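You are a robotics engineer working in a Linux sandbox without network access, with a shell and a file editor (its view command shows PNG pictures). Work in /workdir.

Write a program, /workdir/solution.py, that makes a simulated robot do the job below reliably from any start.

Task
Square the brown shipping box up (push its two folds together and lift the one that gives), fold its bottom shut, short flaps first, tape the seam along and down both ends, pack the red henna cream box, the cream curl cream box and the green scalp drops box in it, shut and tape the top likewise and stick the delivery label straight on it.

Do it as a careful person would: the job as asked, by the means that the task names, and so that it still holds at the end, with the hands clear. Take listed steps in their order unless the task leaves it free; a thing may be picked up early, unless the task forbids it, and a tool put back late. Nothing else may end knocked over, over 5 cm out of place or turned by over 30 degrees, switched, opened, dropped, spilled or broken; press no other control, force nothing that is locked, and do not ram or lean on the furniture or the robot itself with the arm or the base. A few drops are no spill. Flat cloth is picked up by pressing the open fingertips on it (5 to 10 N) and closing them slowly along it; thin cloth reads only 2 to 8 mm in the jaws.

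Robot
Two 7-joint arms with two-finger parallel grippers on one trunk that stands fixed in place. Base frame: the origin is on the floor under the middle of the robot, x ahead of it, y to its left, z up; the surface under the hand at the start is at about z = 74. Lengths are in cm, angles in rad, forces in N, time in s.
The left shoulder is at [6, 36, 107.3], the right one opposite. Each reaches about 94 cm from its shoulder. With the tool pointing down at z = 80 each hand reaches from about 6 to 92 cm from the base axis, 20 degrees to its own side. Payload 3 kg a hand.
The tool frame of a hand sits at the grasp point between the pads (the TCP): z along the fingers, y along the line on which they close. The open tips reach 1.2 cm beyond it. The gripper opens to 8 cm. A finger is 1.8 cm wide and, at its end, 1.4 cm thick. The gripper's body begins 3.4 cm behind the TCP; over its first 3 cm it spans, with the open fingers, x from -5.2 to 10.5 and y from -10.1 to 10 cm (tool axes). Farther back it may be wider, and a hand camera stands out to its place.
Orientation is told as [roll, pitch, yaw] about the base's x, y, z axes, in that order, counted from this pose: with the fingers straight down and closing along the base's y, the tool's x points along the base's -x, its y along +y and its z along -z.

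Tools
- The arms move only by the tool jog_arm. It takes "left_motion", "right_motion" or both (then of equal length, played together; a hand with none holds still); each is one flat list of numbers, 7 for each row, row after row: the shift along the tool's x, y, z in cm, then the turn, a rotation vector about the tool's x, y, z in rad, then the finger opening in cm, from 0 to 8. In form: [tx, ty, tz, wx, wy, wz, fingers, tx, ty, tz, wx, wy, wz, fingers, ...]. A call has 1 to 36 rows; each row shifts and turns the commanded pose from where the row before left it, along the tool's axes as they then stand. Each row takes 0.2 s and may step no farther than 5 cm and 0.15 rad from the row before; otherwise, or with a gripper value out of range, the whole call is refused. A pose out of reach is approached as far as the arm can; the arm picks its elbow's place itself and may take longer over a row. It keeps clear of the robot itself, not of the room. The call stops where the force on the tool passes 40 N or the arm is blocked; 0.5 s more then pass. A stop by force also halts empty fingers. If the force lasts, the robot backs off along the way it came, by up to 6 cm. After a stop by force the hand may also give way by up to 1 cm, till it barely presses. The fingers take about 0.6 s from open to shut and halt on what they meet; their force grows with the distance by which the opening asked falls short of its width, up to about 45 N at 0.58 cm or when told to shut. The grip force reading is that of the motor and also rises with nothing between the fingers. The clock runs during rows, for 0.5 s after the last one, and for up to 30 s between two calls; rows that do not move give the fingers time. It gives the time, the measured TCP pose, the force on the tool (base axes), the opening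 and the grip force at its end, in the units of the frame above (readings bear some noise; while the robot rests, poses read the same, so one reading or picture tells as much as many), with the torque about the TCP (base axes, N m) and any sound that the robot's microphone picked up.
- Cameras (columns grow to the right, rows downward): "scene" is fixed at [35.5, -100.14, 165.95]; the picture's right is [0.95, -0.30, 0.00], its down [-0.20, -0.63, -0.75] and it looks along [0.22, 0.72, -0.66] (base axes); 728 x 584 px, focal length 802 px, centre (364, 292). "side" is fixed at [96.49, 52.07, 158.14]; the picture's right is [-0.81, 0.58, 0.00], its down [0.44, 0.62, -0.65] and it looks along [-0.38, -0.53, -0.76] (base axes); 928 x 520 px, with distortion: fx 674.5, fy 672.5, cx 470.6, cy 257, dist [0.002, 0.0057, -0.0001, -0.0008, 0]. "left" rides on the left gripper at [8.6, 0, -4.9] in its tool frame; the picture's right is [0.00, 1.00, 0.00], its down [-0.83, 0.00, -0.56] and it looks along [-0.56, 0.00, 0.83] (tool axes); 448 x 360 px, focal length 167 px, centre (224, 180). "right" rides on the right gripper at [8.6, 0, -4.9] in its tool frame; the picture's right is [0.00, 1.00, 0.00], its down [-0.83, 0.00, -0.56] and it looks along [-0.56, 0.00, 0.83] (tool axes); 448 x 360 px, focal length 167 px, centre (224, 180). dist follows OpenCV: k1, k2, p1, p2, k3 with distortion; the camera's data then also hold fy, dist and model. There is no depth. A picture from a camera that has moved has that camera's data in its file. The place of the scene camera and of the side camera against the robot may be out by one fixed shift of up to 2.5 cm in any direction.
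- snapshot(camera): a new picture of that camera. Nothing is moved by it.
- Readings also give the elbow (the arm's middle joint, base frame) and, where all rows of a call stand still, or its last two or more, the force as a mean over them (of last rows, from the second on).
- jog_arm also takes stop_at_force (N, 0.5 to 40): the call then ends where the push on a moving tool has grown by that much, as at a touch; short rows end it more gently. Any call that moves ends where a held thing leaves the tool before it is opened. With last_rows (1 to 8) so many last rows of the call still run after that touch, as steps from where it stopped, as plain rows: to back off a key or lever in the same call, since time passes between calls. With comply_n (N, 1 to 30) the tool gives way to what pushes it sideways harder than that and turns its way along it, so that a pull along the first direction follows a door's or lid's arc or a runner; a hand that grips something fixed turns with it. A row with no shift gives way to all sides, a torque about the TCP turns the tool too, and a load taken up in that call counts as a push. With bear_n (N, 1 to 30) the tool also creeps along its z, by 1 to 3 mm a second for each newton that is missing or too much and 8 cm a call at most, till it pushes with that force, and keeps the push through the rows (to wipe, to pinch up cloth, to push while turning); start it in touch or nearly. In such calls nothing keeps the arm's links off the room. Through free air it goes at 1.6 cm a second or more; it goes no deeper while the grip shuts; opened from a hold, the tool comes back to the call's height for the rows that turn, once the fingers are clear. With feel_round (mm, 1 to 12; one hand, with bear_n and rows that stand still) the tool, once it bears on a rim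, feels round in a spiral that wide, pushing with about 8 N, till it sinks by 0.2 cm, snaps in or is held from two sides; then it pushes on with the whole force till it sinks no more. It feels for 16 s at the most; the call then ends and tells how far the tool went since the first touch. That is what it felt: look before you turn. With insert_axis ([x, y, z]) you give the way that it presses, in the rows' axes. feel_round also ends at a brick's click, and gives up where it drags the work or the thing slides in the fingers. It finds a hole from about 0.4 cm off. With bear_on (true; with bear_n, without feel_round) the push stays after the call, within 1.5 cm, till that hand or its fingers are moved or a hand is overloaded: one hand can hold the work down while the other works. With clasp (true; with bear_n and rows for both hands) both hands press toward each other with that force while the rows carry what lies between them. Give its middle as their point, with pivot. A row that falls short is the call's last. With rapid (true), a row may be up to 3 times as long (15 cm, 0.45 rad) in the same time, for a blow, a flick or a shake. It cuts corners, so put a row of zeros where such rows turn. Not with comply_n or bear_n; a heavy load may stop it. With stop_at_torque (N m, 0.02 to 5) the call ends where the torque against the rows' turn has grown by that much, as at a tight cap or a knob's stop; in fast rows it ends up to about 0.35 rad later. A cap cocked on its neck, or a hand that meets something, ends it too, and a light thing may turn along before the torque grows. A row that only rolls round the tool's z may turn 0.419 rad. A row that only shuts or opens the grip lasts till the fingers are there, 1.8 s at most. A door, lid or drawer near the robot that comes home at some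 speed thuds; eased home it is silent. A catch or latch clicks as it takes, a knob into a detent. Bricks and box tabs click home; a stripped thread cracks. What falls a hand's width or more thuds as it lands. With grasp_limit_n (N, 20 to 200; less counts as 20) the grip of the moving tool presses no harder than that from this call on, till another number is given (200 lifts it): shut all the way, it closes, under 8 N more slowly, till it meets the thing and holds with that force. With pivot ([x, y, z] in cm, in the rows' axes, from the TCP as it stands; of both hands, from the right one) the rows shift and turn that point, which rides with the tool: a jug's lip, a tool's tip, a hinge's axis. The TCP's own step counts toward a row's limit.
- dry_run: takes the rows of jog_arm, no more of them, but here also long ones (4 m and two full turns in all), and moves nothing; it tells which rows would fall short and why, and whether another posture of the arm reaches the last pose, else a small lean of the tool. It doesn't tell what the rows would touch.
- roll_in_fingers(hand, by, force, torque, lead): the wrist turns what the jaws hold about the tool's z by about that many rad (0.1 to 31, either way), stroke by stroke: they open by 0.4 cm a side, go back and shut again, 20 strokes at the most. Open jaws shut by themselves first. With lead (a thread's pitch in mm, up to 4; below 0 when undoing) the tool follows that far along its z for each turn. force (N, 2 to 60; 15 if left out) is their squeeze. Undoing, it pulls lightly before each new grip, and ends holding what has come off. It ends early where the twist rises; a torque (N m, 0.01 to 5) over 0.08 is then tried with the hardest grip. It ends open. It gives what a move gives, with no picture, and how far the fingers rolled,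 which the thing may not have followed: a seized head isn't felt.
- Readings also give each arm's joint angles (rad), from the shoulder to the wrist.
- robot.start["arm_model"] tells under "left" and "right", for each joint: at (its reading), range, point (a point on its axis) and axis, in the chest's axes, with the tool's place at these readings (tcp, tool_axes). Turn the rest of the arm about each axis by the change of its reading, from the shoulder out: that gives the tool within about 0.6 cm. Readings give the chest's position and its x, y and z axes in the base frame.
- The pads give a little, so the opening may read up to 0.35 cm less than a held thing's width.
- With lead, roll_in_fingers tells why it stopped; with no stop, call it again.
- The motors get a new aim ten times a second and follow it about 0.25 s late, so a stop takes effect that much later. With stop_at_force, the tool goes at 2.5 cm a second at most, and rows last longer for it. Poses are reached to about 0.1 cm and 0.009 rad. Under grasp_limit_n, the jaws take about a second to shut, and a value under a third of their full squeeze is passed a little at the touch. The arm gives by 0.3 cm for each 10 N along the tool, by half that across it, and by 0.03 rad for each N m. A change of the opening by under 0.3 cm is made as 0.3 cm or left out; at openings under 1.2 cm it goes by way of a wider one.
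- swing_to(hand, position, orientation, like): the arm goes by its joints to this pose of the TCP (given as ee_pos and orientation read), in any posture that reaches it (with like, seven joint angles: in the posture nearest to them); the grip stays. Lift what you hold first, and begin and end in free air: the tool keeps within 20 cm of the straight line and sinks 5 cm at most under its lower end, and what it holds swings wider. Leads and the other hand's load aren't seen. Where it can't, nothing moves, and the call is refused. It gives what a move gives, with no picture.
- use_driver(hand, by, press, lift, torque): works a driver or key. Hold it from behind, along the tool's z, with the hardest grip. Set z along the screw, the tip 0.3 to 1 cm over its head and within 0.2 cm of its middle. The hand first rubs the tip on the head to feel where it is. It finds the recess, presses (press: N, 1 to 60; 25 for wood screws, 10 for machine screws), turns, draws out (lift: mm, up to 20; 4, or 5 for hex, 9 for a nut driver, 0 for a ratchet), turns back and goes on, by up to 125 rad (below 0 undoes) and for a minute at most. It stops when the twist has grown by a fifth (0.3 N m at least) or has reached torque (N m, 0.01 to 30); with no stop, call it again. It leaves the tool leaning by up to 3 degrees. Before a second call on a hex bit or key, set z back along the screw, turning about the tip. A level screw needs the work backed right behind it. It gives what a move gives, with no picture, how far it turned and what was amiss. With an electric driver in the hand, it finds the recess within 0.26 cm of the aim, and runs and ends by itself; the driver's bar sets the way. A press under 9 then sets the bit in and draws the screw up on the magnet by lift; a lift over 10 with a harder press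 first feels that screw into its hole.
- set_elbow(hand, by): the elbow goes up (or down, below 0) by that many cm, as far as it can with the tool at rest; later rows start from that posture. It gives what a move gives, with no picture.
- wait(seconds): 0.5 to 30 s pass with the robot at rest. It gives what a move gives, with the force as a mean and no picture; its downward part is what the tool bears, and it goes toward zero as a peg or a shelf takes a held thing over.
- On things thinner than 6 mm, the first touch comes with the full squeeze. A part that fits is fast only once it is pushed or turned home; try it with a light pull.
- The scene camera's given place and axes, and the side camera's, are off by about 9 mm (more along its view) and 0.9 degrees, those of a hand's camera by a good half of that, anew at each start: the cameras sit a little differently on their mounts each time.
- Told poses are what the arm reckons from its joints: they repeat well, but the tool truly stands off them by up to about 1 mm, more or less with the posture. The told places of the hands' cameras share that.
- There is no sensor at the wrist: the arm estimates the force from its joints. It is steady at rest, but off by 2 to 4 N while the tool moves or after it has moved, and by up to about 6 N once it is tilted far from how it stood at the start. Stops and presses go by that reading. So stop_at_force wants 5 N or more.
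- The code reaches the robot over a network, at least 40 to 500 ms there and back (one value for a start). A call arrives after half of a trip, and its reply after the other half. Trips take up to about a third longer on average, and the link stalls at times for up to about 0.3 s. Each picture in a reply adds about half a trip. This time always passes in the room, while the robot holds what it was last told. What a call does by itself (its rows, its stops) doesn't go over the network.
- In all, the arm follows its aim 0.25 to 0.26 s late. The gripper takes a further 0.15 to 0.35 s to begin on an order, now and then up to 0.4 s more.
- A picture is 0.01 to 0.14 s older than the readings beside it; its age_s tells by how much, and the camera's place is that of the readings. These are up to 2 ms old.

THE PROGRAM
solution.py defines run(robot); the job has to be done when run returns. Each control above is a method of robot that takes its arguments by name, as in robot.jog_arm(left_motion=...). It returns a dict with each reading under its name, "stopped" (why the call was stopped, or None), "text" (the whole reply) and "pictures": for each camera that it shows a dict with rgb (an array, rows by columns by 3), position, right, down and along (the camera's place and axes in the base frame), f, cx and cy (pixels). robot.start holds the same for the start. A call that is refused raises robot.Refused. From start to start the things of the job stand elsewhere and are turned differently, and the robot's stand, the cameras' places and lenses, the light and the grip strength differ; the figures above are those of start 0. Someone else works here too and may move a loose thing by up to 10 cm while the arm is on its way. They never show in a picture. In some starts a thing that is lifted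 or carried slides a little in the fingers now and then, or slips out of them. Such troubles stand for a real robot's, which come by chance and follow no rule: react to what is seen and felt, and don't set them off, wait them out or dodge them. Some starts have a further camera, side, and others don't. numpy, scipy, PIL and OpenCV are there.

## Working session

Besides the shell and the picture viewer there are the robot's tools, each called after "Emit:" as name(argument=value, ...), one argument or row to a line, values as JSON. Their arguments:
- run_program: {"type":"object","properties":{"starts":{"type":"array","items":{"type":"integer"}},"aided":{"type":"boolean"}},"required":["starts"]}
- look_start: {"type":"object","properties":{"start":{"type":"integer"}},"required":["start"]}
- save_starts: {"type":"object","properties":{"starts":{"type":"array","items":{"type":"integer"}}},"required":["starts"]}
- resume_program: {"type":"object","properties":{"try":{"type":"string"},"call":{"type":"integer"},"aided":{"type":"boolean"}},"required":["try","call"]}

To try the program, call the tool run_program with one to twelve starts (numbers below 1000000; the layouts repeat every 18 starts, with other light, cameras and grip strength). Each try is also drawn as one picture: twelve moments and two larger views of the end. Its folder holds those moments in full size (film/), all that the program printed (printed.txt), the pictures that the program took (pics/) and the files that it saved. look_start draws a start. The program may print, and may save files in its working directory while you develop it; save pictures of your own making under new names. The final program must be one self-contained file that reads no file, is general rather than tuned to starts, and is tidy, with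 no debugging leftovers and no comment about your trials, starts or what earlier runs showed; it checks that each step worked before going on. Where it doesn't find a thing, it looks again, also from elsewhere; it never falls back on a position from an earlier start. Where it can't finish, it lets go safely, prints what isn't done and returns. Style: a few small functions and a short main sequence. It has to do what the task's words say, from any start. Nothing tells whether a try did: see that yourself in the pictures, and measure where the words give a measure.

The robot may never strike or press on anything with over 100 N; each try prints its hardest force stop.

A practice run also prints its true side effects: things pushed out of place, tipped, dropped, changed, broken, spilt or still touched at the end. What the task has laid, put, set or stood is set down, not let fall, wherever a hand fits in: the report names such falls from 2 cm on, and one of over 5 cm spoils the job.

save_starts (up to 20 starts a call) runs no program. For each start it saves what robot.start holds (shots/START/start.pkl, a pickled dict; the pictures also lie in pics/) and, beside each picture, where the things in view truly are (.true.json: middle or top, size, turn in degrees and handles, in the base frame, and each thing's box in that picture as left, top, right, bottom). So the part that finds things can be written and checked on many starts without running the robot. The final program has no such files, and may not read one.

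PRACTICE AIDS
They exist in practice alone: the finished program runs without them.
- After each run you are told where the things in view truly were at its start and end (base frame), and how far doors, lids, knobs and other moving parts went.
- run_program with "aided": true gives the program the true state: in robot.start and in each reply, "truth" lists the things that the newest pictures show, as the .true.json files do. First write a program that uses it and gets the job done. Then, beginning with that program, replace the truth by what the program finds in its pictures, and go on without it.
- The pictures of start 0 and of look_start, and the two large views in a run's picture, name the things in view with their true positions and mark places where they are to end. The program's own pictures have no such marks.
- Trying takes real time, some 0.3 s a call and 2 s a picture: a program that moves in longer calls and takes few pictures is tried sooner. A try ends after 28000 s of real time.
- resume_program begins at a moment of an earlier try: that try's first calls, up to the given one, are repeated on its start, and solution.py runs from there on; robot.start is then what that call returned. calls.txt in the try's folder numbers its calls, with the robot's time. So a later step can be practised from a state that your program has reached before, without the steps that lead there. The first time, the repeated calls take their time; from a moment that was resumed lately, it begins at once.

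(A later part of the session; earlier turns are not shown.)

```bash
cd /workdir; ls; wc -l src/*.py
```

```text
__pycache__
al.py
bak
bc.py
boxlib.py
bt.py
build.sh
crop.py
dev.py
dry.py
e1.py
ed.py
ex.py
ik1.py
kin.py
lay.py
lg.sh
mk.sh
nv.py
pics
pipe.py
pl.py
runs
shots
show.py
solution.py
src
st
start0
sv.py
t.py
tl.sh
tv.py
util.py
v
vt.py
xlib.py
   97 src/a_base.py
  109 src/b_motion.py
  259 src/c_vision.py
  168 src/d_plan.py
  277 src/e_steps.py
  358 src/f_box.py
   51 src/g_main.py
 1319 total
```

```bash
cd /workdir; cat src/a_base.py src/b_motion.py
```

```text
"""Squares up a shipping box, tapes its bottom, packs three cartons, tapes its top and labels it.

Lengths are in cm, angles in degrees, forces in N. Things are found with the two hand cameras.
"""
import itertools
import re
from contextlib import suppress

import cv2
import numpy as np
from numpy.linalg import norm
from scipy.ndimage import distance_transform_edt, map_coordinates
from scipy.optimize import least_squares
from scipy.spatial.transform import Rotation

HANDS = ("left", "right")
SIDE = {"left": 1, "right": -1}
SHOULDER = {"left": (6, 36), "right": (6, -36)}
HOME = {"left": np.array([48., 25, 108]), "right": np.array([48., -48, 108])}
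WRIST = {"left": -75, "right": 53}      # the middle of the range of yaws with the fingers down
TABLE = 74.0
CAMERA = (8.6, 0, -4.9)                 # in the tool frame
END, WALL = 12.2, 8.68                  # from the middle of the box to its end walls and long walls
UPRIGHT, ON_FLAPS = 84.25, 92.65        # the height of the box's rim
CARTONS = {"green": (11.0, 3.8, 3.6), "cream": (13.0, 4.6, 3.8), "red": (14.0, 5.2, 3.6)}
THINGS = (*CARTONS, "flat", "label", "gun")


class Trouble(Exception):
    """A step did not work."""


# ---------------------------------------------------------------- geometry

def vec(*values):
    return np.array(values, float)


def sin(angle):
    return np.sin(np.radians(angle))


def cos(angle):
    return np.cos(np.radians(angle))


def rot(rotvec):
    return Rotation.from_rotvec(rotvec).as_matrix()


def spin(before, after):
    return Rotation.from_matrix(before.T @ after).as_rotvec()


def rx(angle):
    return rot([np.radians(angle), 0, 0])


def ry(angle):
    return rot([0, np.radians(angle), 0])


def rz(angle):
    return rot([0, 0, np.radians(angle)])


def down(yaw=0):
    """Tool axes with the fingers down. At yaw 0 they close along y and the camera looks toward +x."""
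    return rz(yaw) @ np.diag([-1., 1, -1])


def wrap(angle, around=0, period=360):
    return (angle - around + period / 2) % period - period / 2 + around


def block(xs, ys, zs):
    return np.array(list(itertools.product(xs, ys, zs)), float)


class Frame:
    """A level frame. Calling it turns a tool pose given in it into a waypoint."""

    def __init__(self, x, y, yaw, z=0.):
        self.origin, self.yaw, self.axes = vec(x, y, z), yaw, rz(yaw)

    def __call__(self, x, y, z, axes=None, gap=None):
        return self.world(vec(x, y, z)), None if axes is None else self.axes @ axes, gap

    def tip(self, point, axes, part, gap=None):
        """The waypoint that brings a part of the tool to a point."""
        return self(*(vec(*point) - axes @ vec(*part)), axes, gap)

    def world(self, points):
        return self.origin + np.asarray(points) @ self.axes.T

    def local(self, points):
        return (np.asarray(points) - self.origin) @ self.axes


# ---------------------------------------------------------------- moving and looking

def grip(gap):
    return None, None, gap


def interpolate(aims, routes, step, turn):
    """Cuts routes that are played together into poses at most step cm and turn degrees apart."""
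    poses = []
    for waypoints in itertools.zip_longest(*routes.values(), fillvalue=grip(None)):
        ends = {hand: [old if new is None else new for old, new in zip(aims[hand], waypoint)]
                for hand, waypoint in zip(routes, waypoints)}
        moves = {hand: (ends[hand][0] - aims[hand][0], spin(aims[hand][1], ends[hand][1])) for hand in routes}
        count = int(max(max(norm(shift) / step, np.degrees(norm(twist)) / turn) for shift, twist in moves.values()) + .999) or 1
        poses += [{hand: (aims[hand][0] + t * shift, aims[hand][1] @ rot(t * twist), ends[hand][2])
                   for hand, (shift, twist) in moves.items()} for t in np.arange(1, count + 1) / count]
        aims = ends
    return poses


class Bot:
    """The robot, and what it has learnt of the room. A waypoint is (position, axes, gap); None keeps a value."""

    def __init__(self, robot):
        self.robot, self.reply = robot, robot.start
        self.aim = {hand: (*self.pose(hand), 8.) for hand in HANDS}
        self.holding, self.attempt, self.sounds = None, 0, []
        self.colour, self.mount = {}, {hand: np.zeros(6) for hand in HANDS}
        self.place, self.rim, self.depth = {}, None, 0
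        self.work = self.taping = self.zone = self.table = self.room = None

    def read(self, hand, what):
        return np.array(self.reply[f"{hand}_{what}"], float)

    def pose(self, hand):
        return self.read(hand, "ee_pos"), Rotation.from_euler("xyz", self.read(hand, "orientation")).as_matrix() @ down()

    def take_pose(self, *hands):
        """Goes on from where the hands are, after the robot has changed their aim by itself."""
        for hand in hands:
            self.aim[hand] = (*self.pose(hand), self.aim[hand][2])

    def go(self, left=(), right=(), step=4., turn=8.5, **options):
        """Moves through the waypoints. Tells whether a touch (stop_at_force) ended the move."""
        routes = {hand: route for hand, route in zip(HANDS, (left, right)) if route}
        poses = interpolate(self.aim, routes, step, turn)
        while poses:
            rows = {hand + "_motion": [] for hand in routes}
            for pose in poses[:36]:
                for hand, (position, axes, gap) in pose.items():
                    before, turned, _ = self.aim[hand]
                    rows[hand + "_motion"] += map(float, (*(position - before) @ turned, *spin(turned, axes), gap))
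                self.aim.update(pose)
            self.reply = self.robot.jog_arm(**rows, **options)
            stop, text = self.reply["stopped"] or "", self.reply["text"]
            self.sounds += re.findall(r"\w+", " ".join(re.findall("heard: (.*)", text)))
            missed = max(norm(self.pose(hand)[0] - self.aim[hand][0]) for hand in routes)
            self.take_pose(*(HANDS if stop else routes if "out of reach" in text else ()))
            if "held thing" in stop and not self.holding:
                poses = poses[min(int(re.search(r"row (\d+)", text).group(1)), len(poses)) - 1:]
            elif "held thing" in stop:
                lost, self.holding = self.holding, None
                raise Trouble(f"the {lost} slipped out of the hand")
            elif stop and ("stop_at_force" not in options or "its limit" in stop):
                raise Trouble(stop)
            elif stop:
                return True
            elif "out of reach" in text and missed > 2:
                raise Trouble("a pose is out of reach")
            else:
                poses = poses[36:]
            poses = interpolate(self.aim, {hand: [pose[hand] for pose in poses] for hand in routes}, step + .3, turn + .05)
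        return False

    def both(self, waypoint, values, **options):
        """Moves the hands as a pair: waypoint takes the hand's side and one of the values."""
        return self.go(*[[waypoint(SIDE[hand], *value) for value in values] for hand in HANDS], **options)

    def above(self, hand, position, yaw, gap=None):
        """A route to a pose with the fingers down that turns the wrist within its range."""
        here, axes, _ = self.aim[hand]
        now = wrap(np.degrees(np.arctan2(-axes[1, 0], -axes[0, 0])), WRIST[hand])
        return [((here + position) / 2, down((now + yaw) / 2), gap), (position, down(yaw), gap)]

    def raised(self, hand, height):
        return vec(*self.aim[hand][0][:2], max(height, self.aim[hand][0][2])), None, None

    def swing(self, hand, position, axes, like):
        orientation = Rotation.from_matrix(axes @ down()).as_euler("xyz")
        self.reply = self.robot.swing_to(hand=hand, position=position.tolist(), orientation=orientation.tolist(), like=like)
        self.take_pose(hand)
        if self.reply["stopped"]:
            raise Trouble(self.reply["stopped"])

    def home(self, *hands):
        for hand in hands:
            self.swing(hand, HOME[hand], down(), [.2, 0, 0, 2.2, 0, .9, .1])

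    def wait(self, seconds):
        self.reply = self.robot.wait(seconds=seconds)

    def picture(self, hand):
        position, axes = self.pose(hand)
        return {**self.robot.snapshot(camera=hand)["pictures"][hand], "fingertips": position + axes @ (1, 0, 1.2)}

    def look(self, *hands):
        return [View(hand, self.picture(hand), self.colour[hand], self.mount[hand]) for hand in hands]
```

```bash
cd /workdir; cat src/c_vision.py src/d_plan.py
```

```text
# ---------------------------------------------------------------- vision

# Ranges of log(red / green), log(blue / green) and log(green), all relative to the table's colour.
COLOURS = {"table": ((-.08, .08), (-.12, .09), (-1.2, 1)), "card": ((.25, .5), (-.42, -.08), (-2, 1)),
           "red": ((.33, 9), (-.07, 1), (-2, 1)), "cream": ((.16, .29), (-.08, .075), (-.1, 2)),
           "green": ((-9, -.1), (-9, 0), (-1.2, 1)), "white": ((.1, .22), (.085, .25), (.1, 2)),
           "tape": ((.33, 1), (-2, -.42), (-2, 1))}
CELL, CORNER = .5, vec(15, -95)         # the map of the table
WIDE = (16, 9, 5, 3, 2)                 # how far edges are sought, in pixels, from a rough guess on
GRID = np.stack(np.meshgrid(*[c + CELL * np.arange(n) for c, n in zip(CORNER, (190, 320))], indexing="ij"), -1)


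def table_colour(pictures):
    pixels = np.vstack([p["rgb"][:220:3, ::3].reshape(-1, 3) for p in pictures]) + 4.
    greenish = (pixels[:, 1] > 1.02 * pixels[:, 0]) & (pixels[:, 1] > pixels[:, 2]) & (pixels[:, 1] > 50)
    return np.median(pixels[greenish], 0)


class View:
    """A hand camera's picture. mount is the camera's error of place and axes, shared by its views."""

    def __init__(self, hand, picture, table, mount):
        self.hand, self.mount = hand, mount
        self.place = vec(*picture["position"])
        self.axes = Rotation.from_matrix(np.c_[picture["right"], picture["down"], picture["along"]]).as_matrix()
        self.focal, self.centre = vec(picture["f"], picture.get("fy", picture["f"])), vec(picture["cx"], picture["cy"])
        image = picture["rgb"].astype(np.float32)
        if picture.get("dist") is not None:
            image = cv2.undistort(image, np.r_[np.c_[np.diag(self.focal), self.centre], [[0, 0, 1]]], vec(*picture["dist"]))
        self.rgb = (cv2.GaussianBlur(image, (0, 0), .7) + 4) / table.astype(np.float32)
        self.limit = vec(image.shape[1], self.project(picture["fingertips"])[1]) - 4

    def mask(self, colour):
        red, green, blue = np.log(self.rgb).transpose(2, 0, 1)
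        tests = zip((red - green, blue - green, green), COLOURS[colour])
        return np.all([(low < value) & (value < high) for value, (low, high) in tests], 0).astype(np.float32)

    def contrast(self, colour):
        """A picture in which a thing of that colour is brighter than what lies round it."""
        warmth = self.rgb[..., 0] - self.rgb[..., 1]
        return {"green": -warmth, "white": self.rgb[..., 2] - .3}.get(colour, warmth)

    def project(self, points, mount=None):
        mount = self.mount if mount is None else mount
        local = ((points - self.place) @ self.axes - mount[:3]) @ rot(np.radians(mount[3:]))
        return self.centre - .5 + self.focal * local[..., :2] / np.maximum(local[..., 2:], .5)

    def shows(self, pixels):
        """Which of the pixels lie in the picture, above the fingers."""
        return ((pixels > 3) & (pixels < self.limit)).all(-1)


def sample(image, pixels):
    return map_coordinates(image, [pixels[..., 1], pixels[..., 0]], order=1, mode="nearest")


def share(views, colour, points):
    """For each point, the share of the views of it that show the colour there, and their number."""
    hits, count = np.zeros((2, *points.shape[:-1]))
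    for view in views:
        pixels = view.project(points)
        seen = view.shows(pixels)
        hits += seen * sample(view.mask(colour), pixels)
        count += seen
    return hits / np.maximum(count, 1), count


def level(z):
    return np.dstack([GRID, np.full(GRID.shape[:2], z)])


def search(views, layers, yaws, near=None):
    """Yields the poses on the table that best show a pattern of (colour, height, weight of x and y) layers."""
    maps = [share(views, colour, level(z))[0].astype(np.float32) for colour, z, _ in layers]
    offsets = np.stack(np.meshgrid(*[CELL * np.arange(-56, 57)] * 2, indexing="ij"), -1)
    scores = []
    for yaw in yaws:
        kernels = [weight(*np.moveaxis(offsets @ rz(yaw)[:2, :2], -1, 0)).astype(np.float32) for _, _, weight in layers]
        scores.append(np.mean([cv2.filter2D(m, -1, k / k[k > 0].sum(), borderType=cv2.BORDER_CONSTANT)
                               for m, k in zip(maps, kernels)], 0))
    best = np.max(scores, 0) * (GRID[..., 0] < 96 if near is None else norm(GRID - near[:2], axis=-1) < 16)
    for _ in range(3):
        cell = np.unravel_index(best.argmax(), best.shape)
        yield vec(*GRID[cell], yaws[np.argmax([score[cell] for score in scores])])
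        best[norm(GRID - GRID[cell], axis=-1) < 7] = 0


def patch(length, width, centre=(0, 0), rim=2.5):
    """A weight that is 1 on a rectangle and negative round it."""
    def weight(x, y):
        outside = np.maximum(abs(x - centre[0]) - length / 2, abs(y - centre[1]) - width / 2)
        return np.where(outside < 0, 1, -.5 * (outside < rim))
    return weight


def outline(view, parts):
    """Points along the silhouette of convex parts: corner numbers, the share between them, and the normals."""
    pixels, first = view.project(np.vstack(parts)), np.cumsum([0] + [len(part) for part in parts])
    hulls = [a + cv2.convexHull(pixels[a:b].astype(np.float32), returnPoints=False)[:, 0] for a, b in zip(first, first[1:])]
    rows = []
    for hull in hulls:
        for i, j in zip(hull, np.roll(hull, -1)):
            length = norm(pixels[j] - pixels[i])
            if 1 < length < 2000:
                normal = (pixels[j] - pixels[i])[::-1] * (1, -1) / length
                rows += [(i, j, t, *normal) for t in np.linspace(0, 1, 3 + int(min(length / 5, 60)))[1:-1]]
    rows = np.reshape(rows, (-1, 5))
    at = view.project(between(parts, rows))
    keep = view.shows(at)
    for hull in hulls:
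        corners, edges = pixels[hull], pixels[np.roll(hull, -1)] - pixels[hull]
        offsets = (at + .3 * rows[:, 3:])[:, None] - corners
        keep &= (offsets[..., 0] * edges[:, 1] - offsets[..., 1] * edges[:, 0] > 0).any(1)
    return rows[keep]


def between(parts, rows):
    corners = np.vstack(parts)
    return corners[rows[:, 0].astype(int)] * (1 - rows[:, 2:3]) + corners[rows[:, 1].astype(int)] * rows[:, 2:3]


def find_edges(view, colour, parts, reach):
    """Looks across the silhouette for the thing's edge. Gives the rows with one, its pixels, and the rows' number."""
    rows = outline(view, parts)
    at, steps = view.project(between(parts, rows)), np.arange(-reach - 1.5, reach + 1.6, .5)
    profile = sample(view.contrast(colour), at[:, None] + steps[:, None] * rows[:, None, 3:])
    drop = profile[:, :-6] - profile[:, 6:]
    inner, each = (drop - .5 * abs(profile[:, 6:]))[:, 1:-1], np.arange(len(rows))
    peak = inner.argmax(1) + 1
    before, top, after = (drop[each, peak + k] for k in (-1, 0, 1))
    found = (inner.max(1) > .025) & (2 * top > before + after)
    shift = steps[peak + 3] + .5 * np.clip((after - before) / np.maximum(4 * top - 2 * before - 2 * after, 1e-6), -2, 2)
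    return rows[found], (at + shift[:, None] * rows[:, 3:])[found], len(rows)


def fit(views, models, guesses, reaches=WIDE[1:], calibrate=False):
    """Fits models (colour, shape function) to their edges in the views.

    Gives their parameters and the share of each outline that lies on an edge. With calibrate
    the cameras' mounts are fitted too.
    """
    cuts = np.cumsum([len(guess) for guess in guesses])
    mounts = {view.hand: view.mount for view in views}
    start = np.concatenate([*guesses, *(mounts.values() if calibrate else ())])
    firmness = np.concatenate([np.where(np.arange(len(guess)) < 2, 1, .2) for guess in guesses] + [np.ones(len(start) - cuts[-1])])

    def errors(values):
        *poses, rest = np.split(values, cuts)
        trial = dict(zip(mounts, rest.reshape(-1, 6)))
        shapes = [shape(pose) for (_, shape), pose in zip(models, poses)]
        return [((view.project(between(shapes[n], rows), trial.get(view.hand)) - pixels) * rows[:, 3:]).sum(1)
                for n, view, rows, pixels, _ in edges]

    def residuals(values, scale):
        error = np.concatenate(errors(values)) / scale
        return np.r_[scale * np.sign(error) * np.sqrt(np.log1p(error ** 2)), firmness * (values - start)]

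    values = start
    for reach in reaches:
        poses = np.split(values, cuts)[:-1]
        edges = [(n, view, *find_edges(view, colour, shape(poses[n]), reach))
                 for n, (colour, shape) in enumerate(models) for view in views]
        values = start + least_squares(lambda step: residuals(start + step, reach / 4), values - start, method="lm",
                                       x_scale=1., max_nfev=15 * len(start)).x
        for mount, new in zip(mounts.values(), values[cuts[-1]:].reshape(-1, 6)):
            mount[:] = new
    good, total = np.zeros((2, len(models)))
    for (n, *_, count), error in zip(edges, errors(values)):
        good[n] += (abs(error) < 1.5).sum()
        total[n] += count
    return np.split(values, cuts)[:-1], good / np.maximum(total, 25)


# ---------------------------------------------------------------- the things

def rigid(colour, *parts):
    return colour, lambda pose: [Frame(*pose, TABLE).world(part) for part in parts]


def disc(x, y, radius, zs):
    return np.array([rz(a) @ vec(radius, 0, z) + (x, y, 0) for a in range(0, 360, 15) for z in zs])


def carton_block(name):
    length, width, height = CARTONS[name]
    return block((-length / 2, length / 2), (-width / 2, width / 2), (0, height))


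# The flat box has x toward the fold that gives and y toward its top flaps. The gun's origin is where it is
# gripped, with x toward its roller. The label has x toward the end that lies on the feeder.
ROLL = disc(8.92, 2.65, 5.33, (.5, 5.55))
HANDLE = np.vstack([block((-9.8, 2.8), (-.95, .95), (1.6, 4.25)), block((-9.3, 2.8), (-.45, .45), (1.1, 4.75))])
LABEL = block((-5.7, 5.7), (-3.8, 3.8), (0,))
MODELS = {name: rigid(name, carton_block(name)) for name in CARTONS}
MODELS["flat"] = rigid("card", block((-20.5, 3.5), (-13.6, 13.6), (0, .35)), block((-3.5, 20.5), (-13.6, 13.6), (1.05, 1.4)),
                       block((-20.5, -3.5), (-13.15, 13.15), (.45, .8)), block((3.5, 20.5), (-13.15, 13.15), (.3, .65)))
MODELS["label"] = rigid("white", LABEL + (0, 0, 7.5))
MODELS["gun"] = rigid("red", ROLL, HANDLE)
PATTERNS = {name: ([(name, TABLE + size[2], patch(*size[:2]))], range(-90, 90, 10)) for name, size in CARTONS.items()}
PATTERNS["flat"] = [("card", TABLE + 1, patch(41, 27.2))], range(-180, 0, 4)
PATTERNS["label"] = [("white", TABLE + 7.5, patch(11.4, 7.6, rim=2))], range(-90, 90, 10)
PATTERNS["gun"] = [("red", TABLE + 4.4, patch(12, 2.4, (-3.8, 0), 2)), ("red", TABLE + 5.5, patch(6, 6, (8.9, 2.6), 2)),
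                   ("tape", TABLE + 4.5, lambda x, y: 1. * (abs(np.hypot(x - 8.9, y - 2.6) - 4.6) < 1))], range(-180, 180, 8)

# How a tape gun that has fallen may lie: its roll, its pitch and the height of its handle. Each is a quarter turn from the next.
RESTS = {"gun upside down": (180, 0, 2.8), "gun on its back": (270, 21.5, 4.5), "fallen gun": (0, 0, 2.9)}


def resting(rest, points):
    roll, pitch, height = RESTS[rest]
    return (points - (0, 0, 2.9)) @ (ry(-pitch) @ rx(roll)).T + (0, 0, height)


MODELS |= {rest: rigid("red", resting(rest, ROLL), resting(rest, HANDLE)) for rest in RESTS}
PATTERNS |= {rest: ([PATTERNS["gun"][0][0], ("tape", TABLE + 5, patch(11, 9, resting(rest, ROLL).mean(0)[:2], 0))], range(-180, 180, 8))
             for rest in RESTS}


def box_parts(skew, flaps, lower_flaps):
    """The walls and the flaps, from the middle of the rim. The upper flaps are those at -x, +x, -y and +y."""
    along, across, up = vec(1, 0, 0), rz(-skew)[:, 1], vec(0, 0, 1)
    parts = [np.vstack([block((-x, x), (-y, y), (-10.1, -.1)) for x, y in ((12, 8.72), (12.22, 8.1))]) @ [along, across, up]]
    hinges = [(-END * along - up / 4, -across, 7.9), (END * along - up / 4, across, 7.9),
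              (-WALL * across, along, 11.6), (WALL * across, -along, 11.6)]
    for (middle, axis, half), angle in zip(hinges, flaps):
        flap, axes = block((-half, half), (-.17, .17), (0, 8.5)), [axis, np.cross(up, axis), up]
        parts += [middle + flap @ rx(angle) @ axes] + [(middle + flap @ axes) * (1, 1, -1) - 10.1 * up] * lower_flaps
    return parts


def fit_box(views, rim, pose):
    """Finds the box near a pose: x, y, yaw, skew and the upper flaps' angles. With no rim it lies on its side."""
    def shape(pose):
        parts = box_parts(pose[3], pose[4:], rim != UPRIGHT)
        if rim:
            return [Frame(*pose[:3], rim).world(part) for part in parts]
        return [Frame(*pose[:3], TABLE + .25 + WALL * cos(pose[3])).world((part + (0, 0, 5.05)) @ rx(-90)) for part in parts]

    layers = ([("card", z, patch(24.6, 17.6)) for z in (TABLE + 1, rim - 1)] if rim else
              [("card", TABLE + .5 + WALL * cos(pose[3]) * (1 + k), patch(24.6, 27, (k * WALL * sin(pose[3]), 0))) for k in (-1, 1)])
    place = next(search(views, layers, pose[2] + np.arange(-40, 41, 8), pose))
    (rough,), _ = fit(views, [("card", shape)], [np.r_[place, pose[3:]]], WIDE[:3])
    (pose,), (quality,) = fit(views, [("card", shape)], [np.r_[rough[:4], pose[4:]]])
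    return quality, pose


def orient_flat(views, pose):
    """Turns the flat box's pose by half a turn if the dark slots between its flaps lie the other way."""
    def brightness(x):
        ratios = []
        for view in views:
            lines = block((-12, -10, -8, 8, 10, 12), x + np.arange(-2, 2.1, .25), (1,))[:, [1, 0, 2]].reshape(6, -1, 3)
            pixels = view.project(Frame(*pose, TABLE).world(lines))
            values = sample(view.rgb[..., 1], pixels)[view.shows(pixels).all(1)]
            ratios += [line.min() / np.median(line) for line in values]
        return np.median(ratios or [.8])
    return turned(pose, wrap(pose[2] + 180 * (brightness(3.5) < brightness(-3.5)), -90))


# ---------------------------------------------------------------- planning where things go

# Footprints are lists of rectangles (x from, x to, y from, y to), each in the frame of its thing.
FLAT = [(-20.5, 20.5, -13.6, 13.6)]
GUN = [(-10, 3, -1.2, 1.2), (3, 14.5, -4.7, 8), (14.5, 21, -4.7, 1)]
FEEDER = [(-3.4, 8.6, -5.9, 5.9), (-5.7, -3.4, -3.8, 3.8)]
LABEL_HAND = [(-21, -5.7, -5, 5), (-12, -4, -11, 11)]
GRIP_OFFSET = 2.65                      # a carton is held this far off its middle, so that the hand fits in the box
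CARTON_HAND = [(-.8, 7.8, -10.2, 10.2), (-7.9, -.8, -3, 3)]
SQUARING_HANDS = [(-29.2, 26.3, -10.2, 10.2), (-36.5, 33.5, -2.5, 2.5)]
SQUARING_FINGERS = [(-27.5, 24, -4.5, 4.5)]
BOX = [(-12.4, 12.4, -8.9, 8.9)]
FLIPPING = [(-14.5, 14.5, -22, 22), (-18, 18, -9, 9)]
TAPING = [(-36, 19, -4, 4), *BOX]
FOLD_YAW, TAPE_YAW, PACK_YAW = -25, 30, -19


def carton_print(name, fingers=False):
    length, width, _ = CARTONS[name]
    return [(GRIP_OFFSET - 1, GRIP_OFFSET + 1, -width / 2 - 2.3, width / 2 + 2.3) if fingers
            else (-length / 2, length / 2, -width / 2, width / 2)]


def covered(pose, footprint):
    """The cells of the map under a footprint."""
    x, y, _ = np.moveaxis(Frame(*pose).local(level(0)), -1, 0)
    return np.any([(a < x) & (x < b) & (c < y) & (y < d) for a, b, c, d in footprint], 0)


def clearance(taken):
    """A map of the distance from the cells that are taken, negative within them."""
    return CELL * (distance_transform_edt(~taken) - distance_transform_edt(taken))


def crowding(room, poses, footprint, margin):
    """How far a footprint at each of the poses comes within the margin of what a clearance map shows."""
    points = np.concatenate([(np.linspace(a, b, int((b - a) / 2.5) + 2)[:, None]
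                              + 1j * np.linspace(c, d, int((d - c) / 2.5) + 2)).ravel() for a, b, c, d in footprint])
    at = (poses[..., :2] - CORNER) @ [[1], [1j]] + np.exp(1j * np.radians(poses[..., 2:])) * points
    return np.maximum(margin - map_coordinates(room, [at.real / CELL, at.imag / CELL], order=1, mode="nearest").min(-1), 0)


def turned(poses, yaw):
    return poses * (1, 1, 0) + (0, 0, yaw)


def overreach(hand, poses, least, most):
    distance = norm(poses[..., :2] - SHOULDER[hand], axis=-1)
    return np.maximum(np.maximum(least - distance, distance - most), 0)


def map_room(bot, views):
    """Maps how far each place is from an obstacle (room), and from that or the table's edge (table)."""
    part, count = share(views, "table", level(TABLE))
    loose = np.any([covered(bot.place["flat"], FLAT)] + [covered(bot.place[n], carton_print(n)) for n in CARTONS], 0)
    free = (part * count > np.minimum(count / 2, 1.5)) | (clearance(loose) < 1.5)
    free = cv2.morphologyEx(free.astype(np.uint8), cv2.MORPH_CLOSE, np.ones((11, 11))) > 0
    fixed = covered(bot.place["gun"], GUN) | covered(bot.place["label"], FEEDER)
    bot.table, bot.room = clearance(fixed | ~free), clearance(fixed | ~free & (GRID[..., 0] > 62))


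def choose_work_place(bot):
    """Where the box is to stand, and at which yaw it is to be turned over."""
    poses = block(range(47, 58), range(-23, -7), (PACK_YAW, -8, 4))
    cost = (crowding(bot.room, poses, FLIPPING, 2) + crowding(bot.table, poses, [(-14, 14, -9, 9)], 1)
            + overreach("left", poses, 0, 71.5) / 2)
    return poses[(10 * cost + norm((poses - (55, -15, PACK_YAW)) * (1, .7, .2), axis=1)).argmin()]


def choose_taping_place(bot):
    """Where the tape gun has room at both ends of the box."""
    poses = block(range(53, 61), range(-25, -12), (TAPE_YAW,))
    cost = crowding(bot.room, poses, TAPING, 3) + overreach("right", poses, 52, 99) + overreach("left", poses, 0, 75) / 2
    return poses[(10 * cost + norm(poses[:, :2] - (55.5, -16), axis=1)).argmin()]


def label_hand(bot):
    """The left hand takes the label unless that is too far for it."""
    return "right" if overreach("left", Frame(*bot.place["label"]).world((-20, 0, 0)), 0, 78) else "left"


def choose_label_place(bot):
    """Where the shut box leaves room for the hand that takes the label."""
    now, yaws = bot.place["box"][:3], range(-35, 31 if label_hand(bot) == "left" else -19, 5)
    poses = block(range(46, 59), range(-28, -9), yaws)
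    room = np.minimum(bot.table, clearance(covered(bot.place["label"], LABEL_HAND)))
    cost = crowding(room, poses, BOX, 2.5) + overreach("left", poses, 0, 75) / 2
    return poses[(10 * cost + norm((poses - now) * (1, 1, .1), axis=1)).argmin()]


def choose_box_path(bot, start, goal):
    """The poses through which the standing box gets to a goal by turns and two moves across its length."""
    paths = []
    for one, two in itertools.product((start[2], goal[2], FOLD_YAW, TAPE_YAW), repeat=2):
        across = np.array([rz(one)[:, 1], rz(two)[:, 1]])
        lengths = np.linalg.solve(across @ across.T + .01 * np.eye(2), across @ (goal - start))
        middle, end = start + np.cumsum(lengths[:, None] * across, 0)
        stops = [start, turned(start, one), turned(middle, one), turned(middle, two), turned(end, two), turned(end, goal[2])]
        paths.append(np.linspace(stops[:-1], stops[1:], 7, axis=1).reshape(-1, 3))
    paths = np.array(paths)
    cost = crowding(bot.room, paths, BOX, 3) + crowding(bot.table, paths, BOX, 0) + overreach("left", paths, 0, 81)
    length = norm(np.diff(paths, axis=1) * (1, 1, .15), axis=2).sum(1)
    return paths[(10 * cost.max(1) + 25 * np.maximum(norm(paths[:, -1] - goal, axis=1) - 1.2, 0) + length).argmin()]


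def choose_flat_path(bot):
    """The poses through which the flat box is slid to where both hands have room to square it up."""
    start = bot.place["flat"]
    goals = block(range(49, 64), range(-30, -6), range(-105, -79, 5))
    wrists = goals[:, :2] + 37.6 * np.c_[cos(goals[:, 2] - 100), sin(goals[:, 2] - 100)]    # of the hand that stands it up
    cost = (crowding(bot.table, goals, FLAT, 1) + crowding(bot.room, goals, FLAT, 3.5) + crowding(bot.room, goals, SQUARING_HANDS, 1.5)
            + overreach("right", wrists, 15.5, 99))
    goal = goals[(10 * cost + norm((goals - (58, -23, -95)) * (1, .5, .15), axis=1)).argmin()]
    stops = block(range(42, 70, 2), range(-40, -7, 2), np.linspace(start[2], goal[2], 5))
    paths = np.concatenate([np.linspace(start, stops, 8, axis=1), np.linspace(stops, goal, 8, axis=1)[:, 1:]], 1)
    cost = crowding(bot.room, paths, FLAT, 2.5) ** 2 + crowding(bot.table, paths, FLAT, -7) ** 2
    length = norm(np.diff(paths, axis=1) * (1, 1, .3), axis=2).sum(1)
    return paths[(10 * cost.sum(1) + length).argmin()]


def work_zone(bot, path):
    """The cells that have to be free of cartons."""
    shifts = [*choose_box_path(bot, turned(bot.work, FOLD_YAW), bot.taping), *choose_box_path(bot, bot.taping, bot.work)]
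    prints = [(path[-1], SQUARING_FINGERS), (bot.work, FLIPPING), (bot.taping, TAPING),
              *[(pose, FLAT) for pose in path], *[(pose, BOX) for pose in shifts]]
    return np.any([covered(*item) for item in prints], 0)


def neighbours(bot, name, flat=True):
    """A clearance map of the other things that lie loose on the table."""
    prints = {"box": BOX, **{other: carton_print(other) for other in CARTONS}, **({"flat": FLAT} if flat else {})}
    others = [covered(bot.place[other][:3], prints[other]) for other in prints if other != name and other in bot.place]
    return clearance(np.any(others, 0))


def grasp_cost(bot, name, poses, margin=0):
    """How badly the left hand fits round a carton at poses whose yaw is the hand's."""
    return (crowding(bot.room, poses, CARTON_HAND, margin + .6)
            + crowding(neighbours(bot, name, False), poses, carton_print(name, True), margin)
            + np.maximum(abs(poses[:, 2] - WRIST["left"]) - 135, 0) / 5 + overreach("left", poses, 26, 78))


def choose_grasp(bot, name):
    """The carton's pose with the yaw that the hand is to take, and whether the hand fits there."""
    poses = np.array([turned(bot.place[name], wrap(bot.place[name][2] + half, WRIST["left"])) for half in (0, 180)])
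    cost = grasp_cost(bot, name, poses)
    best = (cost + abs(poses[:, 2] - WRIST["left"]) / 1000).argmin()
    return poses[best], cost[best] < .3


def choose_nudge(bot, name):
    """A short slide that takes a carton to where the hand fits round it."""
    start, shifts = bot.place[name], block(range(-12, 13), range(-12, 13), (0,))
    paths = np.linspace(start, start + shifts, 8, axis=1)
    cost = (crowding(np.minimum(bot.table, neighbours(bot, name)), paths, carton_print(name), .5).sum(1)
            + grasp_cost(bot, name, choose_grasp(bot, name)[0] + shifts, 1.5))
    return paths[(5 * cost + norm(shifts, axis=1)).argmin()]


def choose_parking(bot, name, zone):
    """A place for a carton outside the work zone."""
    poses, footprint = block(np.arange(34, 76, 1.5), np.arange(4, 48, 1.5), range(-150, 1, 30)), carton_print(name)
    cost = (crowding(bot.table, poses, footprint, 3) + crowding(clearance(zone), poses, footprint, 2.5)
            + crowding(neighbours(bot, name), poses, footprint, 4) + grasp_cost(bot, name, poses, 1)
            + overreach("left", poses, 37, 99))
    return poses[(20 * cost + norm((poses - (52, 18, -90)) * (1, 1, .05), axis=1)).argmin()]
```

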